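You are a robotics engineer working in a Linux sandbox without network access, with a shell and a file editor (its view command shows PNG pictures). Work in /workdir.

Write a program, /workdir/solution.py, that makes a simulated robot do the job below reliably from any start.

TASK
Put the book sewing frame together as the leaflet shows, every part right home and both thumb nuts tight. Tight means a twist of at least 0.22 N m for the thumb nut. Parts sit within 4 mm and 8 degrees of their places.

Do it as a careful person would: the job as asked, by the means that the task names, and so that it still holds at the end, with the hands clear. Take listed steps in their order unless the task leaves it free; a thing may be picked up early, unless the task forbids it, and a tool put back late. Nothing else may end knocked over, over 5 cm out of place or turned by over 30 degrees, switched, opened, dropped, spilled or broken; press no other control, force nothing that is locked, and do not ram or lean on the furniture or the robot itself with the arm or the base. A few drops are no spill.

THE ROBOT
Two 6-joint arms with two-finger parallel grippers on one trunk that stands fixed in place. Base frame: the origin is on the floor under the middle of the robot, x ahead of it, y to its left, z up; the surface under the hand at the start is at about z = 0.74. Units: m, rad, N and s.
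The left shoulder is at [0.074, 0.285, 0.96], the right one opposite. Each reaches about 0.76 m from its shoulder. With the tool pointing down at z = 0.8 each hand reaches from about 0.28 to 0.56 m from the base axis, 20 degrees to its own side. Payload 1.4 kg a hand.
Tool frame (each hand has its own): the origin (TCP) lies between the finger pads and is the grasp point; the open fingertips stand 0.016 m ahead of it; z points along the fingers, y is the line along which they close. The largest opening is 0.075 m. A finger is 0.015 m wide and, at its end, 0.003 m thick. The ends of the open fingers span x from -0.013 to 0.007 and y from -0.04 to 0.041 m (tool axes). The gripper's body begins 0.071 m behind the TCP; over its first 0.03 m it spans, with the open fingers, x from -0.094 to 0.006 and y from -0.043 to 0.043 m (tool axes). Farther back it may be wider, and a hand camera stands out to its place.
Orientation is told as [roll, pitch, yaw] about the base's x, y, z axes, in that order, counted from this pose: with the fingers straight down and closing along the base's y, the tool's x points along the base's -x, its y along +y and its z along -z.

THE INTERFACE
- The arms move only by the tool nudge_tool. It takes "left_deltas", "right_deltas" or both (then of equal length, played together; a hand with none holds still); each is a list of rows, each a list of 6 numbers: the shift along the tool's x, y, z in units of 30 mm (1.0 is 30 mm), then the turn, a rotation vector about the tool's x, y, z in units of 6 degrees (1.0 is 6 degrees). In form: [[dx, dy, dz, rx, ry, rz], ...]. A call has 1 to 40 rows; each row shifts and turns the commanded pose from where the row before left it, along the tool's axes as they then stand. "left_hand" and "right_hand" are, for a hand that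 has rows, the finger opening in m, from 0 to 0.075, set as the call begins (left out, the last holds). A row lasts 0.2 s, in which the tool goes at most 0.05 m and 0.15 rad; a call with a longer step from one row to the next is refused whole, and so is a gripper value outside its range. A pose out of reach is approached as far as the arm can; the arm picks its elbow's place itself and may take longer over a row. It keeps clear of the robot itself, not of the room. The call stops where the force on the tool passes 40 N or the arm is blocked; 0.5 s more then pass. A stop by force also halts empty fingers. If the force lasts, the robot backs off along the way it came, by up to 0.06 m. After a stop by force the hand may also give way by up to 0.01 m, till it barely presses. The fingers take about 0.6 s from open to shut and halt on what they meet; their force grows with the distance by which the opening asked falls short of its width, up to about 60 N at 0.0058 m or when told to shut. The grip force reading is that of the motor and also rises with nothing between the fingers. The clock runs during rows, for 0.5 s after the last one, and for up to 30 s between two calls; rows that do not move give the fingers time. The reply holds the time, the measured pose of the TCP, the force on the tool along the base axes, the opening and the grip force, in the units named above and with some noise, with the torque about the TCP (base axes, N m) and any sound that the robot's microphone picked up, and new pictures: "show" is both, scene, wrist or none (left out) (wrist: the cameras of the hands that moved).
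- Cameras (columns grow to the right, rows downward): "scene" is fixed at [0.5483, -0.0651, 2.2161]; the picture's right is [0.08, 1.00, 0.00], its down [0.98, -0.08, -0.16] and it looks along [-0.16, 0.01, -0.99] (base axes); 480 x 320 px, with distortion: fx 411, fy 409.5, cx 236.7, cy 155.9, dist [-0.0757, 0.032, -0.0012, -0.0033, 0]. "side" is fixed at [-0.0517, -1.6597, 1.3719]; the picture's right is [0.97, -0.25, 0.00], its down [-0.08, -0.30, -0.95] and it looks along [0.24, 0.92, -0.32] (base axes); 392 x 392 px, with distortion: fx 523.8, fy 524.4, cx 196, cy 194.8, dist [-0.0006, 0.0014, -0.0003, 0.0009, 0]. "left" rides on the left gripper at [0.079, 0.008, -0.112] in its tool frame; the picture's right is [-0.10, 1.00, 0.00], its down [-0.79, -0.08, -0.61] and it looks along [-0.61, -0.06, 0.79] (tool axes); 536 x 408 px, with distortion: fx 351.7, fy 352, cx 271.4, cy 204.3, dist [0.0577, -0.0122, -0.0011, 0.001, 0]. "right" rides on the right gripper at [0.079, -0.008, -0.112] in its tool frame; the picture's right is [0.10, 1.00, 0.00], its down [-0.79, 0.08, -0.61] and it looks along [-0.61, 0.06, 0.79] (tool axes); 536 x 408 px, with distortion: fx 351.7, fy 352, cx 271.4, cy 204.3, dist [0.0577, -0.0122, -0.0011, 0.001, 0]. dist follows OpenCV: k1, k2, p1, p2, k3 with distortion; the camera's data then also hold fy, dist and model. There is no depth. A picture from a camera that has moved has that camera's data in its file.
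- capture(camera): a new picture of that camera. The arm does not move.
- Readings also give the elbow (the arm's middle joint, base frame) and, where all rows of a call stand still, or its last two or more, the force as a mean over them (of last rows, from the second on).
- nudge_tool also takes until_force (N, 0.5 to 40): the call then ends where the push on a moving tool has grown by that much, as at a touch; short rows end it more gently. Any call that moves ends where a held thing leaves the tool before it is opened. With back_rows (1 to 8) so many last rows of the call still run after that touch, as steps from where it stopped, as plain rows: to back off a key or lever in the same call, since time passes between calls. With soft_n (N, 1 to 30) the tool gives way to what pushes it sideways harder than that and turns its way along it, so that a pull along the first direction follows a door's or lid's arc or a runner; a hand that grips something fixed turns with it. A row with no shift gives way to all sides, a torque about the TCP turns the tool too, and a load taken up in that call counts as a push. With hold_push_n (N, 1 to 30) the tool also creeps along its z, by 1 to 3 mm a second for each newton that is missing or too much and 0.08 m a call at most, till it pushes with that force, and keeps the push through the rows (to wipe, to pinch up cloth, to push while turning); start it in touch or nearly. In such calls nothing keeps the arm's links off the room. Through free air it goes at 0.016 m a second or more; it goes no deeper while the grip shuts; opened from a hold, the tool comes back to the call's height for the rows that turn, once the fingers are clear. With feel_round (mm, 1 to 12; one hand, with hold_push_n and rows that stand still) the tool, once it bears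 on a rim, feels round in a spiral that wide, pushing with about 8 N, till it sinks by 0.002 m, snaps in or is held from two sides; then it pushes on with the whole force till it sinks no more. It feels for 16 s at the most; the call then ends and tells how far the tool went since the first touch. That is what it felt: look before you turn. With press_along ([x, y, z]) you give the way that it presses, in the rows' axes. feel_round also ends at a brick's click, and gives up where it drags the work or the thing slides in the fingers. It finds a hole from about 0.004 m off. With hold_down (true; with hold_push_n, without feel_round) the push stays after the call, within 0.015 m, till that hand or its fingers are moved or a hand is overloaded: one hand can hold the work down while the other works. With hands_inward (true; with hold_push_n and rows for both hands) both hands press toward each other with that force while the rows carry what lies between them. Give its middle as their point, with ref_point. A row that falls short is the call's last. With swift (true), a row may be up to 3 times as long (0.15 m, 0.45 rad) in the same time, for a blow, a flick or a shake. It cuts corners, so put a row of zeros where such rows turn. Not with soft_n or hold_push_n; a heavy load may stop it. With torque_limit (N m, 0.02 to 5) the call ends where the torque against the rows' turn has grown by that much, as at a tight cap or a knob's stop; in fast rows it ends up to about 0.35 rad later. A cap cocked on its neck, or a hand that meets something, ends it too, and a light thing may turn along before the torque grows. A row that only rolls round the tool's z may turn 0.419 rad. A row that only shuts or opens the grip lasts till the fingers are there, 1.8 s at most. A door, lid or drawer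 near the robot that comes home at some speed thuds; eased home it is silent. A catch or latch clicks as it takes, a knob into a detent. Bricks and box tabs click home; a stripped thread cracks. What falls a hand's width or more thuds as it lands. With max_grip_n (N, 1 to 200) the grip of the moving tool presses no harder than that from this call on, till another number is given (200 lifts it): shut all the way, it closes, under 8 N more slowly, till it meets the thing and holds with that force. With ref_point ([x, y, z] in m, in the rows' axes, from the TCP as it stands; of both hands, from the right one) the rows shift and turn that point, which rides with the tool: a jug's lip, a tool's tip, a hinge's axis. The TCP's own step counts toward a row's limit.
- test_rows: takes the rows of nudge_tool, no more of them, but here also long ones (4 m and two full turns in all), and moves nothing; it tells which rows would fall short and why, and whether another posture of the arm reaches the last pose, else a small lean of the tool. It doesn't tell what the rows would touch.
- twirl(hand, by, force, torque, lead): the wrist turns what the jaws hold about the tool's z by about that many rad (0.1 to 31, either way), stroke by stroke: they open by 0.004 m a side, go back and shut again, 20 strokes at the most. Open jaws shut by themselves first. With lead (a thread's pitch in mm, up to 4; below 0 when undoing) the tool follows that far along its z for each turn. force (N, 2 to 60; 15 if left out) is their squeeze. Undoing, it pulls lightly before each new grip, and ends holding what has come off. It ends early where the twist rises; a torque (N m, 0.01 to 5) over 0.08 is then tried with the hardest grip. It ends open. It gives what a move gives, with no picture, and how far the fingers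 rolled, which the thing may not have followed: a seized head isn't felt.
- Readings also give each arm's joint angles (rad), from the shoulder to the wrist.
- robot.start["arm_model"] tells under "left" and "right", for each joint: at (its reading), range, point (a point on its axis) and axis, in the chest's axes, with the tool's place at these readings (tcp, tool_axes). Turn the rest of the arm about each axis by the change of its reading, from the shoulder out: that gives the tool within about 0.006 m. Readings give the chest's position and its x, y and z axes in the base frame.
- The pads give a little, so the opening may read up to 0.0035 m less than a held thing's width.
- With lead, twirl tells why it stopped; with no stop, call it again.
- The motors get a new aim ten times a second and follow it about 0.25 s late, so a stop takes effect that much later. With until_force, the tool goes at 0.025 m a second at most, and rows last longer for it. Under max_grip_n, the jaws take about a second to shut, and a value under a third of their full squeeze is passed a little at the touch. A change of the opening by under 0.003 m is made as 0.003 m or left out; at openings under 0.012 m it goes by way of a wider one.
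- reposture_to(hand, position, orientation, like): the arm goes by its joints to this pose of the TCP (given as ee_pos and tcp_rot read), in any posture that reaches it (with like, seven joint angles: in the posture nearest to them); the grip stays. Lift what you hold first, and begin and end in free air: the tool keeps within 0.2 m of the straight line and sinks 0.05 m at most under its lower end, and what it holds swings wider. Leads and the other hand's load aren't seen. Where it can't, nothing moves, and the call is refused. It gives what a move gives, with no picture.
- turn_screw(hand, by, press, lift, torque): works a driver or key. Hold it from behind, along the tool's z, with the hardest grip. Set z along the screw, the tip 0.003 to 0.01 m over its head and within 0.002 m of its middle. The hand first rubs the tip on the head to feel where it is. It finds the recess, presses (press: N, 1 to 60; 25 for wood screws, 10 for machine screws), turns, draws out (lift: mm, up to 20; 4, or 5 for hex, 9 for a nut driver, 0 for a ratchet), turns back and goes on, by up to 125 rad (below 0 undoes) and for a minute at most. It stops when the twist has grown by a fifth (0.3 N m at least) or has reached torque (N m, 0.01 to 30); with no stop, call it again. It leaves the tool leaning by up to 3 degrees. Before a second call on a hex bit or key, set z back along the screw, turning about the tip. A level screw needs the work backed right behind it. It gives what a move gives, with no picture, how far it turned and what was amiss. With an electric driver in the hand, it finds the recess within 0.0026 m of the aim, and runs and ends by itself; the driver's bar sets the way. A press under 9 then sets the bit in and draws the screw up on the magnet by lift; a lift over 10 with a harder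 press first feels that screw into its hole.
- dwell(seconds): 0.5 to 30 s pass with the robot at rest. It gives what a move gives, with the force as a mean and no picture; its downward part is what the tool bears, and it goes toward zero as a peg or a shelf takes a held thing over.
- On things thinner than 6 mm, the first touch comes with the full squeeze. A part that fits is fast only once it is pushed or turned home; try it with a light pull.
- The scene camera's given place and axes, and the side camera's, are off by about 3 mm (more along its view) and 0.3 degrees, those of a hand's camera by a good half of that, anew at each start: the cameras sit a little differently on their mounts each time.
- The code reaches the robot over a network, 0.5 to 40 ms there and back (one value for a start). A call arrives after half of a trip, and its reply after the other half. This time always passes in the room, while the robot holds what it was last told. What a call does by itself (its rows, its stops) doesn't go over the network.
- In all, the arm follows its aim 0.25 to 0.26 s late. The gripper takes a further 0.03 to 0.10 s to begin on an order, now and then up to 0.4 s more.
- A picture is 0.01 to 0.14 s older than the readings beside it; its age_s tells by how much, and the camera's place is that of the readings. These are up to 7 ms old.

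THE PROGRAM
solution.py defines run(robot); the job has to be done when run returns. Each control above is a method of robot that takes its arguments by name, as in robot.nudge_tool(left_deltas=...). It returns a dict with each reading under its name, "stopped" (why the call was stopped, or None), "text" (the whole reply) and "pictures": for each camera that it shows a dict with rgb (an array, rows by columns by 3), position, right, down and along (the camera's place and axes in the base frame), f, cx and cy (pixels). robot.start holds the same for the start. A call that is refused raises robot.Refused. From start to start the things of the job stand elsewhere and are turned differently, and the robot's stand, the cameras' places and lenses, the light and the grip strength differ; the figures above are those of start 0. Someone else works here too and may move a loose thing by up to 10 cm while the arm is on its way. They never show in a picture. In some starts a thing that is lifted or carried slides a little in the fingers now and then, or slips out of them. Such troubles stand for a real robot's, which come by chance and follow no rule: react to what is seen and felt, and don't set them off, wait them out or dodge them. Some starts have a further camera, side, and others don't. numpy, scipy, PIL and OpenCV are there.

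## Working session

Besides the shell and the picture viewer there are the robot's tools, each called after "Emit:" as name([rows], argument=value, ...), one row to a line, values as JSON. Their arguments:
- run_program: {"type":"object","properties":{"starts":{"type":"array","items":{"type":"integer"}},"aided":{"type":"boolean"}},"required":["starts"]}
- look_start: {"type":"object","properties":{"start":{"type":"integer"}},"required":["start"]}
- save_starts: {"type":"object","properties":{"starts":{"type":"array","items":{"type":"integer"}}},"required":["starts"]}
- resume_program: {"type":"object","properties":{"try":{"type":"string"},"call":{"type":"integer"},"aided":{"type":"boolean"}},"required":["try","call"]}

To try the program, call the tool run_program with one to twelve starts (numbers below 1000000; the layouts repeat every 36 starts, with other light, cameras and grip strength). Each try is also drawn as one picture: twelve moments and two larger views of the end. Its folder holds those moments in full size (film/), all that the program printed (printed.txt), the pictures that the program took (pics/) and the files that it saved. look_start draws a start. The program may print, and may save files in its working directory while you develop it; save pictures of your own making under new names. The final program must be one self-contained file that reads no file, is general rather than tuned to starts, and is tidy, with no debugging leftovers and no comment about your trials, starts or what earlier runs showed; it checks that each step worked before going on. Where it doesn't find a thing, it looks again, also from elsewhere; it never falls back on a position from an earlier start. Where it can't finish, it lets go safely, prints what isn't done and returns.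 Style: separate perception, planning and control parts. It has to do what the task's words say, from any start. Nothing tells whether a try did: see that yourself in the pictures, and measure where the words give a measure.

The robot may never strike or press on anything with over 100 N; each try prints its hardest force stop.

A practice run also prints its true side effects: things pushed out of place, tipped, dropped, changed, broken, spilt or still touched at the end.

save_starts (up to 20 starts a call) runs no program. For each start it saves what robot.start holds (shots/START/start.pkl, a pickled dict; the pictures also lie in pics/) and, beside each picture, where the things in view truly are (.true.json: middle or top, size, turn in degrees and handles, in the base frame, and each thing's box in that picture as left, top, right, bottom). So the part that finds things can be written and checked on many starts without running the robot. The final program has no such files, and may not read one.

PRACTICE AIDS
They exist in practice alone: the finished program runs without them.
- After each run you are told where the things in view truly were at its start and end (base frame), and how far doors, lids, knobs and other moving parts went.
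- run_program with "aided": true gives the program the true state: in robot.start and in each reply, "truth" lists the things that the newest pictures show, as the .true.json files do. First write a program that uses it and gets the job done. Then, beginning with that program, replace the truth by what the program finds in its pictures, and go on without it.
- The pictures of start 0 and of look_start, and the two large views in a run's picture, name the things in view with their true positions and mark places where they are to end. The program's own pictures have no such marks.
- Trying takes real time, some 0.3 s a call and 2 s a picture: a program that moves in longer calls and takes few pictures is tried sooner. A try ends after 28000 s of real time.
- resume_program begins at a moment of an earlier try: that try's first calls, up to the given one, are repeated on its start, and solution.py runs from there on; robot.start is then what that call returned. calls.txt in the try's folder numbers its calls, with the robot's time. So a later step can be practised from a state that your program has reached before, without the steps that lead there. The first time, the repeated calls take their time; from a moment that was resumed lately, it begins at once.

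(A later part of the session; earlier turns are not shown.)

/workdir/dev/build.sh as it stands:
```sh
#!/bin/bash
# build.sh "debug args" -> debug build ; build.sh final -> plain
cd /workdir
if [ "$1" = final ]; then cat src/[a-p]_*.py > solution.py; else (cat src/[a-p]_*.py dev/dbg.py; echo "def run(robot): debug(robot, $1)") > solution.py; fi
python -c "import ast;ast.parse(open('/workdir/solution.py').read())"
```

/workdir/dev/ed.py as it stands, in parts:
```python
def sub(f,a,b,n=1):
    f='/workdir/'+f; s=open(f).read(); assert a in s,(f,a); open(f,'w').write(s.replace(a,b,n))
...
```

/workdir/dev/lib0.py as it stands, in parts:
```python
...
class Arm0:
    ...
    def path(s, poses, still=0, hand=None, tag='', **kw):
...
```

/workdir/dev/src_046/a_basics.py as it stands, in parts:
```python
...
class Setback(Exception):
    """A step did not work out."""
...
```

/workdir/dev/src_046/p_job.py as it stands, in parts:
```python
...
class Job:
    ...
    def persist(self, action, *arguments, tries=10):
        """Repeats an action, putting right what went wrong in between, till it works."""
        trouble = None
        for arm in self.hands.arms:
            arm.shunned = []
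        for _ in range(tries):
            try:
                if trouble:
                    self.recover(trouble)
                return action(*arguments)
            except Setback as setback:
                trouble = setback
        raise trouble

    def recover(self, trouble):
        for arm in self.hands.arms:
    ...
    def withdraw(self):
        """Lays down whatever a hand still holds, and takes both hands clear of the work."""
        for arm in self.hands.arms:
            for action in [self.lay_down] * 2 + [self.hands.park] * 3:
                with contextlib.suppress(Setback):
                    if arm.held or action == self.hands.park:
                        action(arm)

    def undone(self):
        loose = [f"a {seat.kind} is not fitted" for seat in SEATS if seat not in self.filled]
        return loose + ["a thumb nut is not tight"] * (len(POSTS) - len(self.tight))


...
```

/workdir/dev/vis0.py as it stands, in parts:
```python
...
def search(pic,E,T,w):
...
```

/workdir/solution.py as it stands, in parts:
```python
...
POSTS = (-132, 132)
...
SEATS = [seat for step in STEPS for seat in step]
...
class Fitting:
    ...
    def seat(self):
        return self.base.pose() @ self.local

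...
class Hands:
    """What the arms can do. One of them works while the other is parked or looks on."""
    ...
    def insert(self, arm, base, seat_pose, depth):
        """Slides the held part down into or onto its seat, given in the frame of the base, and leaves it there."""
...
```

```bash
cd /workdir; grep "^= step" runs/046_start188/log.txt | awk '{printf "%s:%s:%s ", $3,$4,($5 ~ /^c[0-9]/ ? $5 : $6)}'; echo; grep "^= step" runs/046_start189/log.txt | awk '{printf "%s:%s:%s ", $3,$4,($5 ~ /^c[0-9]/ ? $5 : $6)}'; echo; grep -n "SETBACK" runs/046_start189/log.txt | cut -c1-100; cat dev/l.sh
```

```text
1:survey:c0 2:lay_out:c48 2:move_aside:c48 2:move_aside:c70 2:move_aside:c91 2:move_aside:c113 2:move_aside:c169 2:move_aside:c191 2:move_aside:c191 3:fit:c211 4:draw_bed_near:c293 5:fit:c325 6:fit:c354 7:fit:c435 8:fit:c463 9:fit:c498 10:fit:c542 11:fit:c575 12:fit:c603 13:fit:c635 14:tighten:c661 15:fit:c813 16:tighten:c842 17:fit:c959 18:fit:c1011 19:fit:c1052 20:fit:c1178 
1:survey:c0 2:lay_out:c78 2:move_aside:c78 2:move_aside:c78 2:move_aside:c78 2:move_aside:c106 2:move_aside:c106 2:move_aside:c127 3:fit:c127 4:draw_bed_near:c155 5:fit:c174 6:fit:c216 7:fit:c241 8:fit:c271 9:fit:c308 10:fit:c349 11:fit:c380 12:fit:c412 13:fit:c442 14:tighten:c472 15:fit:c568 16:tighten:c601 17:fit:c715 18:fit:c927 19:fit:c964 20:fit:c1001 
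1286:  !! SETBACK c864 p203 the hanger does not go in ['fit', 'insert', 'find_way_in']
#!/bin/bash
# l.sh RUN [from step] [extra regexp]: log without the routine sightings
awk -v s="= step ${2:-1} " 'index($0,s){f=1} f' /workdir/runs/$1/log.txt | grep -E "^=|^  [>!]|miss|\* |False${3:+|$3}" | cut -c1-${W:-150}
```

View /workdir/runs/046_start188/film.png

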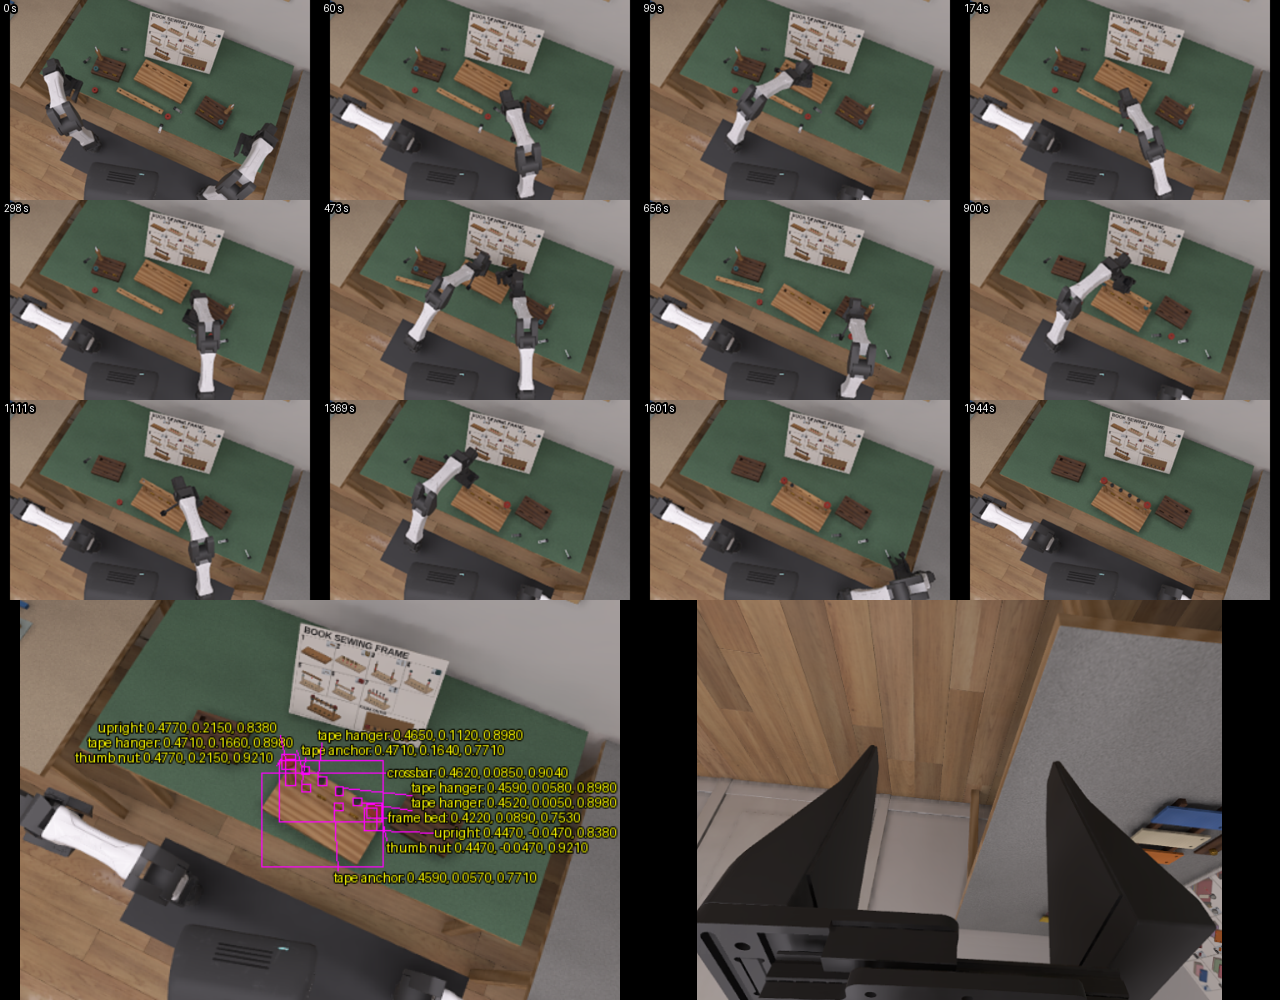

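```bash
cd /workdir; W=140 dev/l.sh 046_start189 17 "landing|crossbar" | head -75
```

```text
= step 17 fit hanger@81 c715 t1271 real 1727
  > pick c715 p166 hanger[ 494 -288  747] right w0.02 risk 0 askew 0 cost 1.4 endtilt 1.29
    p169r* hanger True 0.94/77 [-0.5 -2.  -0.2] [-0.7  0.5 -0.9] err [ 4.3  0.5 -1.1] tilt 78/79 yaw 42/42.0
  > insert c726 p169 right crossbar[379  43 904] [ 81   0 -26]
    p170r* hanger True 0.90/77 [-0.1  0.6 -0.1] [ 1.3  0.3 -0.9] err [ 1.6 -0.3  1.8] tilt 2/1 yaw 95/92.0
    p171r crossbar True 0.73>0.76/29 [-0.6  0.1  1.9] [ 0.1  0.6 -0.1] err [ 1.1  0.2 -0.1] tilt 0/0 yaw -85/-85.0
    p171r* hanger True 0.84/77 [-0.   0.3 -0. ] [ 0.6  0.1 -0.3] err [1.7 0.2 0. ] tilt 2/2 yaw 96/93.0
  > call_onlooker c731 p171
    p172l crossbar True 0.92/67 [0.1 0.5 0.1] [-0.2  0.   0. ] err [ 1.4  0.2 -0.1] tilt 0/0 yaw -85/-85.0
    p172l* hanger True 0.65>0.65/37 [-0.1  1.4  1.5] [0.2 0.  5.9] err [0.6 1.1 2.5] tilt 2/2 yaw 102/93.0
    p173r crossbar True 0.00>0.75/30 [-0.2  0.   1.3] [ 0.1  0.2 -0. ] err [ 1.3  0.8 -0.1] tilt 0/0 yaw -85/-85.0
    p173r* hanger True 0.84/76 [-0.1 -0.6 -1.5] [ 0.3  0.1 -0.1] err [1.  0.8 0. ] tilt 2/2 yaw 102/93.0
    landing [-0.  -0.5  0.3] h 4.1
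   miss [-0.  -0.5  0.3]
    p174l crossbar True 0.92/68 [ 1.3  1.3 -0.6] [-0.3  0.   0.3] err [ 0.7  0.8 -0.1] tilt 0/0 yaw -84/-85.0
    p174l* hanger False 0.39>0.46/39 [-0.2  0.7  2.5] [-1.7  0.2  2.2] err [ 1.5 -1.1 -0. ] tilt 3/5 yaw 95/87.0
    p175r crossbar True 0.75>0.74/31 [-0.1  1.4 -0.3] [-0.8  0.1 -0. ] err [ 1.4 -0.6 -0.1] tilt 0/0 yaw -85/-85.0
    p175r* hanger True 0.92/77 [ 0.1  0.3 -0.1] [ 0.8 -0.1 -0. ] err [ 1.2 -0.8  0.3] tilt 2/5 yaw 95/87.0
    landing [0.  0.1 0.1] h 4.9
   miss [0.  0.1 0.1]
    p176l crossbar True 0.90/67 [-0.7 -0.3 -0.2] [ 0.1 -0.   0.1] err [ 1.   0.  -0.1] tilt 0/0 yaw -84/-85.0
    p176l* hanger False 0.47>0.57/39 [-0.3  0.5 10. ] [-2.6  0.2  2.3] err [ 1.5 -0.5 -0.2] tilt 2/5 yaw 95/87.0
    p177r crossbar True 0.76/31 [-0.1 -0.1  0.1] [-0.2  0.1  0. ] err [ 1.4 -0.3 -0.1] tilt 0/0 yaw -85/-85.0
    p177r* hanger True 0.82/77 [0.  0.1 0.1] [ 0.4 -0.  -0.1] err [ 1.4 -0.3 -0.1] tilt 2/5 yaw 95/87.0
    landing [ 0.3  0.6 -0.3] h 4.6
   miss [ 0.3  0.6 -0.3]
    p178l crossbar True 0.93/64 [ 0.9  0.5 -0.1] [-0.2  0.1  0.1] err [-0.6  0.9 -0.1] tilt 0/0 yaw -84/-85.0
    p178l* hanger True 0.53>0.63/39 [-0.6 -0.1  9.3] [-3.   0.3  2.5] err [ 3.3 -1.   1.8] tilt 3/5 yaw 98/87.0
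    p179r crossbar True 0.51>0.59/26 [-0.4  0.3  1.3] [-0.1  0.3  0. ] err [-0.8  1.5 -0.1] tilt 0/0 yaw -84/-85.0
    p179r* hanger True 0.87/77 [ 0.1  0.3 -0.4] [ 0.1 -0.1  0.1] err [ 2.9 -0.4  0.8] tilt 3/5 yaw 98/87.0
    landing [-0.5 -0.8 -0.3] h 4.7
   miss [-0.5 -0.8 -0.3]
    p180l crossbar True 0.88/66 [-0.5 -0.2 -0.3] [ 0.1 -0.  -0. ] err [-0.9  1.7 -0.1] tilt 0/0 yaw -84/-85.0
    p180l* hanger True 0.50>0.62/39 [0.3 3.4 1.8] [-2.   0.3  1.1] err [-1.2 -0.2  3. ] tilt 6/6 yaw 96/84.0
    p181r crossbar False 0.44>0.44/26 [-0.1  0.   0.2] [-0.   0.1  0. ] err [-0.5  2.4 -0.1] tilt 0/0 yaw -84/-85.0
    p181r* hanger True 0.89/74 [-0.3 -1.8 -3.1] [ 0.5 -0.1 -0.1] err [ 0.  -0.2  0.4] tilt 6/6 yaw 96/84.0
    landing [ 0.8 -0.  -1.7] h 3.6
   miss [ 0.8 -0.  -1.7]
    p182l crossbar True 0.88/64 [-0.6 -0.4 -0.2] [ 0.2 -0.   0.1] err [-0.8  3.1 -0.1] tilt 0/0 yaw -84/-85.0
    p182l* hanger True 0.75/39 [-0.3  0.4  0.2] [-0.2  0.   0.3] err [-0.4  0.2  2.2] tilt 2/2 yaw 94/81.0
    p183r crossbar True 0.60>0.74/30 [0.1 1.7 2.5] [-1.1  0.6 -0.1] err [-0.7  3.4 -0.1] tilt 0/0 yaw -84/-85.0
    p183r* hanger True 0.77/77 [ 0.  -0.4 -0.3] [ 0.1 -0.1  0.1] err [-0.1  1.2  0.6] tilt 2/2 yaw 94/81.0
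    landing [-0.3  0.2 -1. ] h 4.9
   miss [-0.3  0.2 -1. ]
    p184l crossbar True 0.90/62 [ 1.2  0.6 -0.1] [-0.2  0.1  0. ] err [-0.3  3.8 -0.1] tilt 0/0 yaw -84/-85.0
    p184l* hanger True 0.71>0.90/39 [-0.3  0.5  6.4] [-0.3  0.1  0.5] err [-0.4  1.6  0.7] tilt 2/2 yaw 95/82.0
    p185r crossbar True 0.75/29 [ 0.5 -0.3 -0. ] [-0.5  0.2 -0. ] err [ 0.2  1.7 -0.1] tilt 0/0 yaw -84/-85.0
    p185r* hanger True 0.87/76 [ 0.1 -0.1 -0.2] [ 0.2 -0.1  0.1] err [-0.7  2.5 -0.2] tilt 2/2 yaw 95/82.0
    landing [ 0.1 -0.5  3.5] h 4.5
   miss [ 0.1 -0.5  3.5]
    p186l crossbar True 0.90/62 [-0.  -0.  -0.1] [ 0. -0. -0.] err [ 0.5  1.9 -0.1] tilt 0/0 yaw -84/-85.0
    p186l* hanger True 0.62>0.75/38 [-0.3  0.2  9.3] [-0.5  0.1  0.9] err [-0.2  0.7  1.1] tilt 3/1 yaw 100/86.0
    p187r crossbar True 0.72>0.77/32 [ 1.8 -0.6  0.1] [-0.2  0.1 -0.2] err [ 0.6  2.  -0.1] tilt 0/0 yaw -84/-85.0
    p187r* hanger True 0.78/78 [ 0.1 -0.  -0.4] [ 0.2 -0.1  0.1] err [ 0.7  1.2 -0.4] tilt 3/1 yaw 100/86.0
  > call_onlooker c796 p187
    p188l crossbar True 0.65>0.66/68 [ 2.8 -1.1  0.6] [ 0.1 -0.2 -0.8] err [ 1.3  0.7 -0.1] tilt 0/0 yaw -84/-85.0
    p188l upright False 0.37>0.38/37 [-1.   0.3 -0.1] [ 0.3  0.6 -0. ] err [ 1.9  0.6 -0. ] tilt 0/0 yaw 96/92.0
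    p188l* hanger True 0.54>0.54/74 [ 1.3  0.8 -0.7] [ 1.2 -0.2  1.2] err [ 0.1  0.7 -1.2] tilt 1/2 yaw 101/86.0
    p189r crossbar True 0.71>0.77/32 [ 0.4 -0.4 -0.4] [ 0.   0.  -0.1] err [ 1.2  0.6 -0.1] tilt 0/0 yaw -84/-85.0
    p189r* hanger True 0.83/77 [ 0.  -0.4  0.6] [ 0.1 -0.1  0.2] err [ 0.6  1.2 -0.5] tilt 1/2 yaw 101/86.0
    landing [-0.   0.   0.4] h 4.9
   miss [-0.   0.   0.4]
    p190l crossbar True 0.72>0.73/74 [ 1.5 -0.4  0. ] [ 0.4 -0.2  0.1] err [ 1.  -0.6 -0.1] tilt 0/0 yaw -84/-85.0
    p190l upright False 0.38>0.42/37 [-0.9  0.7 -0. ] [ 0.4 -0.  -0.2] err [ 1.8 -0.5  0.1] tilt 0/0 yaw 96/92.0
    p190l* hanger False 0.50>0.48/71 [ 0.3  0.6 -7.1] [-0.3  0.1  0.6] err [ 1.1 -0.3  0. ] tilt 1/2 yaw 95/80.0
    p191r crossbar True 0.77/29 [-0.1 -0.   0.9] [-0.1  0.2 -0. ] err [ 1.  -0.6 -0.1] tilt 0/0 yaw -84/-85.0
    p191r* hanger True 0.80/77 [0.  0.3 0.3] [ 0.6 -0.1  0. ] err [ 1.1 -0.3 -0.5] tilt 1/2 yaw 95/80.0
    landing [ 0.1 -0.4 -0.9] h 4.7
   miss [ 0.1 -0.4 -0.9]
    p192l crossbar True 0.64>0.74/76 [ 1.1 -0.2  0.6] [ 0.4 -0.3  0.3] err [ 0.7 -0.4 -0.1] tilt 0/0 yaw -84/-85.0
    p192l upright False 0.40>0.41/39 [-0.4  1.  -0.1] [ 0.5  0.3 -0.2] err [ 1.7 -0.2  0.2] tilt 0/0 yaw 96/92.0
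    p192l* hanger False 0.50>0.52/66 [ 0.8  0.4 -1.7] [-1.2  0.1  0.7] err [ 0.6 -0.3  0.7] tilt 2/2 yaw 95/79.0
    p193r crossbar True 0.71>0.74/30 [0.5 0.6 1.2] [-0.6  0.4 -0.2] err [ 1.  -0.6 -0. ] tilt 0/0 yaw -84/-85.0
    p193r* hanger True 0.88/76 [ 0.3  1.6 -0. ] [ 2.  -0.3 -0.1] err [ 1.  -0.2  0.1] tilt 2/2 yaw 94/79.0
    landing [ 0.5  0.7 -1. ] h 4.7
```

```bash
cd /workdir; python - <<'E'
import sys; sys.path.insert(0,'dev')
from ed import *
sub('src/p_job.py',"""    except Setback as setback:
        print(f"Not finished, because {setback}:", "; ".join(dict.fromkeys(job.undone())))
    finally:
        job.withdraw()
""","""    except Exception as trouble:
        print(f"Not finished ({trouble}):", "; ".join(job.undone()))
    job.withdraw()
""")
sub('src/p_job.py',"""        loose = [f"a {seat.kind} is not fitted" for seat in SEATS if seat not in self.filled]
        return loose + ["a thumb nut is not tight"] * (len(POSTS) - len(self.tight))
""","""        left = [f"{seat.kind}(s) not fitted" for seat in SEATS if seat not in self.filled]
        left += ["nut(s) not tight"] * (len(POSTS) - len(self.tight))
        return [f"{left.count(item)} {item}" for item in dict.fromkeys(left)]
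""")
E
dev/build.sh final; cat >> solution.py <<'E'


def _never(self, fitting):
    raise Setback("forced for a test")
Hands.find_way_in = _never
E
sed -n 1,45p src/a_basics.py; grep -n '#\|"""' src/[b-f]_*.py src/g_search.py src/i_plan.py | grep -v "=====\|-----" | cut -d: -f3- | cut -c1-135 | sed 's/^ *//' 
```

```text
"""Puts the book sewing frame together: anchors, uprights, collars, crossbar, thumb nuts, hangers.

Units are m, rad and N. A pose is a 4 x 4 matrix, and a twist is a shift followed by a rotation vector. Most of the
geometry also takes arrays of poses or postures.
"""
import contextlib
import functools
import itertools
import math
from collections import namedtuple

import cv2
import numpy as np
from scipy.ndimage import gaussian_filter, gaussian_filter1d, minimum_filter1d
from scipy.spatial.transform import Rotation

# ======================================================================================================
# Geometry
# ======================================================================================================

MM = 0.001
DEG = math.pi / 180
X, Y, Z = np.eye(3)
SIDES = {"left": 1, "right": -1}


class Setback(Exception):
    """A step did not work out."""


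class Awkward(Setback):
    """A part has to be laid down and taken anew."""


class Missing(Setback):
    """A thing does not show where it should be."""

    def __init__(self, thing):
        super().__init__(f"the {thing.name} is not where it was")
        self.thing = thing


def norm(v):
    return np.linalg.norm(v, axis=-1)

# Shapes: solids for clearance and occlusion, edges for matching against pictures
# For each kind of edge: how log(red, green, blue) falls when it is crossed from the inside out, and how vague its place
# is. ANY, THREAD and FAINT take any contrast, and a FAINT edge may well not show at all. A STEEL edge is one of those,
# by what its faces mirror.
"""Boxes and upright cylinders, given in mm. The patch is the part of the surface that has the main colour."""
"""One sample of the edge between two faces with these normals. crease is its kind where both faces show."""
"""A faint crease round a turned part."""
"""A regular prism with the given diameter over its corners."""
"""An opening through a plate that stands in the x-z plane."""
"""The edge samples that face an eye at this place. up is given for a shape that lies on the table."""
"""Which of the points lie in or behind the shape, grown by a margin."""
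# The kit. Each part's frame lies at the middle of its lower end, z up as it sits in the finished frame.
"""A stand in one of its two mirrored forms, or without holes while that is not known."""
"""Turns about z, and the same upside down for a part of the given height whose ends are alike."""
"""Lines across a part that lean toward its z axis by these slopes."""
# A grip closes along one of its lines on one of its holds, where the pads can bear on a stretch of the part's z axis.
# turns: how often a thing looks the same in a full turn. rests: the tilts about x (and spins about z), in degrees, at
# which it lies still. A part is fitted with its first grip. The others, which have no stretch, only serve to get it
# out of an awkward place, and it may turn in them.
# A seat's place along the slot line and above the bed's underside, how far the part slides to get there, and the
# kind of thing that takes it. The steps stand in the leaflet's order.
# A tight nut's height on its upright, the angle from the start of the thread to there, and the torque to tighten it
# with: the 0.22 N m of the task and a margin for how roughly the arm feels it.
"""What a stand carries at the start, and where. Its two forms mirror each other."""
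# One finger in tool axes, y counted outward from its pad: two convex pieces and the outline that the camera sees.
"""Balls (x, y, z, radius) in tool axes that stand for a hand with its camera, in groups of 14."""
"""14 balls in base axes that stand for an arm from its shoulder to its wrist."""
# Perception
"""One picture with its lens. Points are given in the camera's axes."""
"""Which points fall inside the picture and are not behind the camera's own hand."""
"""Finds the pose near a guess at which a shape's edges lie on those of a picture."""
"""A quick measure of how well the guess may turn out."""
"""The pixels of the edges, their outward normals, and the pixels' change with the twist."""
"""From -1 to 1, how much the picture looks like each edge at these pixels."""
"""A few distinct twists that look promising, drawn from the prior, each with a score and a search range."""
"""How far outward the picture's edge lies from each sample, and how sure that is."""
"""For each fairly straight stretch of edge, which samples belong to it. They share a part of their error."""
# The world: one Kalman filter over the arms' errors, the cameras' mounts and the poses of the things
"""A twist's covariance from standard deviations in mm and degrees."""
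"""Something with an uncertain pose relative to a parent."""
"""How the node moves, in base axes, with each number of the filter."""
"""Where an arm's tool truly is. Its errors are six offsets of the joints' readings, four amounts of sag, three of
play beyond the usual, and a shift that mostly makes up for the offsets in the middle of the work space."""
"""The joint readings at which the tool truly has this pose."""
"""Gives a node a new pose and forgets what was known about it."""
"""Adds doubt, given in the frame `about` of the node's own frame."""
"""Lets a node's pose drift back toward its parent's."""
"""How the node moves against another, in its own axes, with each number of the filter."""
"""Gives a node a new parent and leaves it where it is."""
"""Turns a node's frame by a symmetry of its shape."""
"""Takes in that rows @ (the node's twist against the other) equals the misses."""
# Following known things in pictures
"""Corrects a hand camera's mount by the outline of the fingers."""
"""Which points, in base axes, the picture should show."""
"""Sets up the fit of a thing to a picture, starting from where it is believed to be."""
# Searching a picture for things whose place is not known
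# What makes wood and red things stand out from the table in log(red, green, blue), even in a coarse picture.
# Each material's log(red / green), log(blue / green) and log(green) against the table's, and how much they vary.
"""The edges that a picture shows on a grid of points, as complex numbers of length up to 1 at twice their angle."""
"""For each yaw, how well edge samples, given as complex numbers, follow a field at best, and at which cell."""
"""A mask of where the scene picture shows the green table."""
"""Looks for things in one picture: patches of their colour or edges suggest poses, which are then fitted."""
"""The table's outline."""
"""The pose of the leaflet that stands on the table."""
"""Fits the missing things of a kind to the picture's patches, and returns those that were found."""
"""The outline of a thing's points, cut off at the picture's border."""
"""A mask of where the picture shows the table, or things on it that are not among the known ones."""
"""Masks of where a material shows, from generous ones to strict ones."""
"""Outlines and places of the whole patches that have a kind's colour and about its size, the boldest first."""
"""Outlines and places at which a part would lie along edges that no known thing accounts for."""
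"""The resting poses in which a thing would fill a patch's outline, turned as little as may be from before."""
"""Tries to fit a thing to a patch: at rest, or leaning on something where that fits far better."""
# Laying the work out
# Slants of a line of sight, the best first, and spots of a picture that keep the fingers well away from what it shows.
"""The shape and pose of everything that an arm has to keep clear of."""
"""The frame on a bed at this pose, as it stands when a seat is the last of its step to be filled."""
"""How far a shape is from the bodies at each of the poses."""
"""An arm and a tool pose from which its camera sees a point, if possible from elsewhere than the earlier places:
at one of the spots of its picture, and at one of the slants from the vertical, best near the first."""
"""The cost, the arm, the grasp and the headings of the best stroke for turning a nut down at a place."""
"""Poses along the bed's way from one pose to another."""
"""Where the bed should stand, so that each part is within easy reach of its seat."""
"""Poses at which a part could be laid on the table, those nearest to where an arm works best first."""
"""The poses, against a resting one, at which a part may be let go. A hanger may stay on edge, and a flat part that
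is upset need only be turned so far that it falls flat."""
"""A transfer that lays a part down where it is handier. onward tells the cost of going on from a pose."""
```

Emit:
run_program(starts=[180], aided=true)

```text
start 180: the program ran to its end; ended at 224 s after 133 calls; force stops 0; side effects: none; picture: runs/047_start180/film.png
truly, at the start (base frame, m): frame bed middle [0.442, -0.095, 0.753], turned -86.0 degrees; tape anchor middle [0.372, 0.309, 0.773], turned -106.0 degrees; tape hanger middle [0.265, 0.285, 0.747], turned 130.0 degrees; tape anchor middle [0.356, 0.252, 0.773], turned -106.0 degrees; tape hanger middle [0.214, 0.211, 0.747], turned 85.0 degrees; tape anchor middle [0.331, -0.401, 0.773], turned -102.0 degrees; tape hanger middle [0.51, -0.385, 0.747], turned 166.0 degrees; tape anchor middle [0.344, -0.342, 0.773], turned -102.0 degrees; tape hanger middle [0.327, -0.184, 0.747], turned 2.0 degrees; upright middle [0.461, 0.349, 0.84], turned -106.0 degrees; height collar middle [0.391, 0.368, 0.778], turned -106.0 degrees; upright middle [0.392, -0.477, 0.84], turned -102.0 degrees; height collar middle [0.32, -0.462, 0.778], turned -102.0 degrees; crossbar middle [0.258, -0.063, 0.748], turned -89.0 degrees; thumb nut middle [0.312, 0.136, 0.749], turned 53.0 degrees; thumb nut middle [0.505, -0.3, 0.749], turned 89.0 degrees
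truly, at the end (base frame, m): frame bed middle [0.442, -0.095, 0.753], turned -86.0 degrees; tape anchor middle [0.372, 0.309, 0.773], turned -106.0 degrees; tape hanger middle [0.265, 0.285, 0.747], turned 130.0 degrees; tape anchor middle [0.356, 0.252, 0.773], turned -106.0 degrees; tape hanger middle [0.214, 0.211, 0.747], turned 85.0 degrees; tape anchor middle [0.331, -0.401, 0.773], turned -102.0 degrees; tape hanger middle [0.51, -0.385, 0.747], turned 166.0 degrees; tape anchor middle [0.306, -0.557, 0.742], turned 136.0 degrees; tape hanger middle [0.327, -0.184, 0.747], turned 2.0 degrees; upright middle [0.461, 0.349, 0.84], turned -106.0 degrees; height collar middle [0.391, 0.368, 0.778], turned -106.0 degrees; upright middle [0.392, -0.477, 0.84], turned -102.0 degrees; height collar middle [0.32, -0.462, 0.778], turned -102.0 degrees; crossbar middle [0.258, -0.063, 0.748], turned -89.0 degrees; thumb nut middle [0.312, 0.136, 0.749], turned 53.0 degrees; thumb nut middle [0.505, -0.3, 0.749], turned 89.0 degrees
Not finished (forced for a test): 4 anchor(s) not fitted; 2 upright(s) not fitted; 2 collar(s) not fitted; 1 crossbar(s) not fitted; 2 nut(s) not fitted; 4 hanger(s) not fitted; 2 nut(s) not tight
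```

```bash
cd /workdir; cat runs/047_start180/printed.txt; dev/build.sh final
```

```text
Not finished (forced for a test): 4 anchor(s) not fitted; 2 upright(s) not fitted; 2 collar(s) not fitted; 1 crossbar(s) not fitted; 2 nut(s) not fitted; 4 hanger(s) not fitted; 2 nut(s) not tight
```

```bash
cd /workdir; python - <<'E'
import ast,re,collections
s=open('solution.py').read(); L=s.split('\n'); t=ast.parse(s)
print(len(L),'lines; longest',max(map(len,L)))
print('suspicious:',[ (i+1,l.strip()[:60]) for i,l in enumerate(L) if re.search(r'\bopen\(|pickle|truth|imwrite|debug|TODO|print\(|time\.',l)])
names=collections.Counter(re.findall(r'[A-Za-z_]\w*',s))
print('used once:',[n.name for n in ast.walk(t) if isinstance(n,(ast.FunctionDef,ast.ClassDef)) and names[n.name]==1]+[x.id for n in t.body if isinstance(n,ast.Assign) for g in n.targets for x in ast.walk(g) if isinstance(x,ast.Name) and names[x.id]==1]+[a.asname or a.name for n in t.body if isinstance(n,(ast.Import,ast.ImportFrom)) for a in n.names if names[a.asname or a.name]==1])
for a,b in zip(t.body,t.body[1:]):
    if isinstance(a,(ast.FunctionDef,ast.ClassDef)) or isinstance(b,(ast.FunctionDef,ast.ClassDef)):
        k=a.end_lineno; n=0
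        while L[k+n]=='' : n+=1
        if n!=2: print('blank lines',n,'after',k)
print('trailing ws',sum(l!=l.rstrip() for l in L), repr(s[-60:]))
E
cp solution.py dev/final_048.py
```

```text
2804 lines; longest 120
suspicious: [(2802, 'print(f"Not finished ({trouble}):", "; ".join(job.undone()))')]
used once: []
blank lines 1 after 1913
trailing ws 0 ' ({trouble}):", "; ".join(job.undone()))\n    job.withdraw()\n'
```

```bash
cd /workdir; sed -n 1911,1918p solution.py; echo >> src/h_plan.py; dev/build.sh final; sed -n 1912,1917p solution.py; cp solution.py dev/final_048.py
```

```text
        if sum(option.cost < 50 for option in options) >= 12:
            break
    return min(options, key=lambda option: option.cost)

# ======================================================================================================
# Control
# ======================================================================================================

        if sum(option.cost < 50 for option in options) >= 12:
            break
    return min(options, key=lambda option: option.cost)

# ======================================================================================================
# Control
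```

```bash
cd /workdir; cp dev/src_046/h_plan.py src/h_plan.py; echo >> src/i_plan.py; dev/build.sh final; sed -n 1913,1917p solution.py; cp solution.py dev/final_048.py; diff -r src dev/src_046 | grep -c '^[<>]'; md5sum solution.py
```

```text
    return min(options, key=lambda option: option.cost)


# ======================================================================================================
# Control
13
26bc642df2c3c3b3827bdc0447e42fb2  solution.py
```

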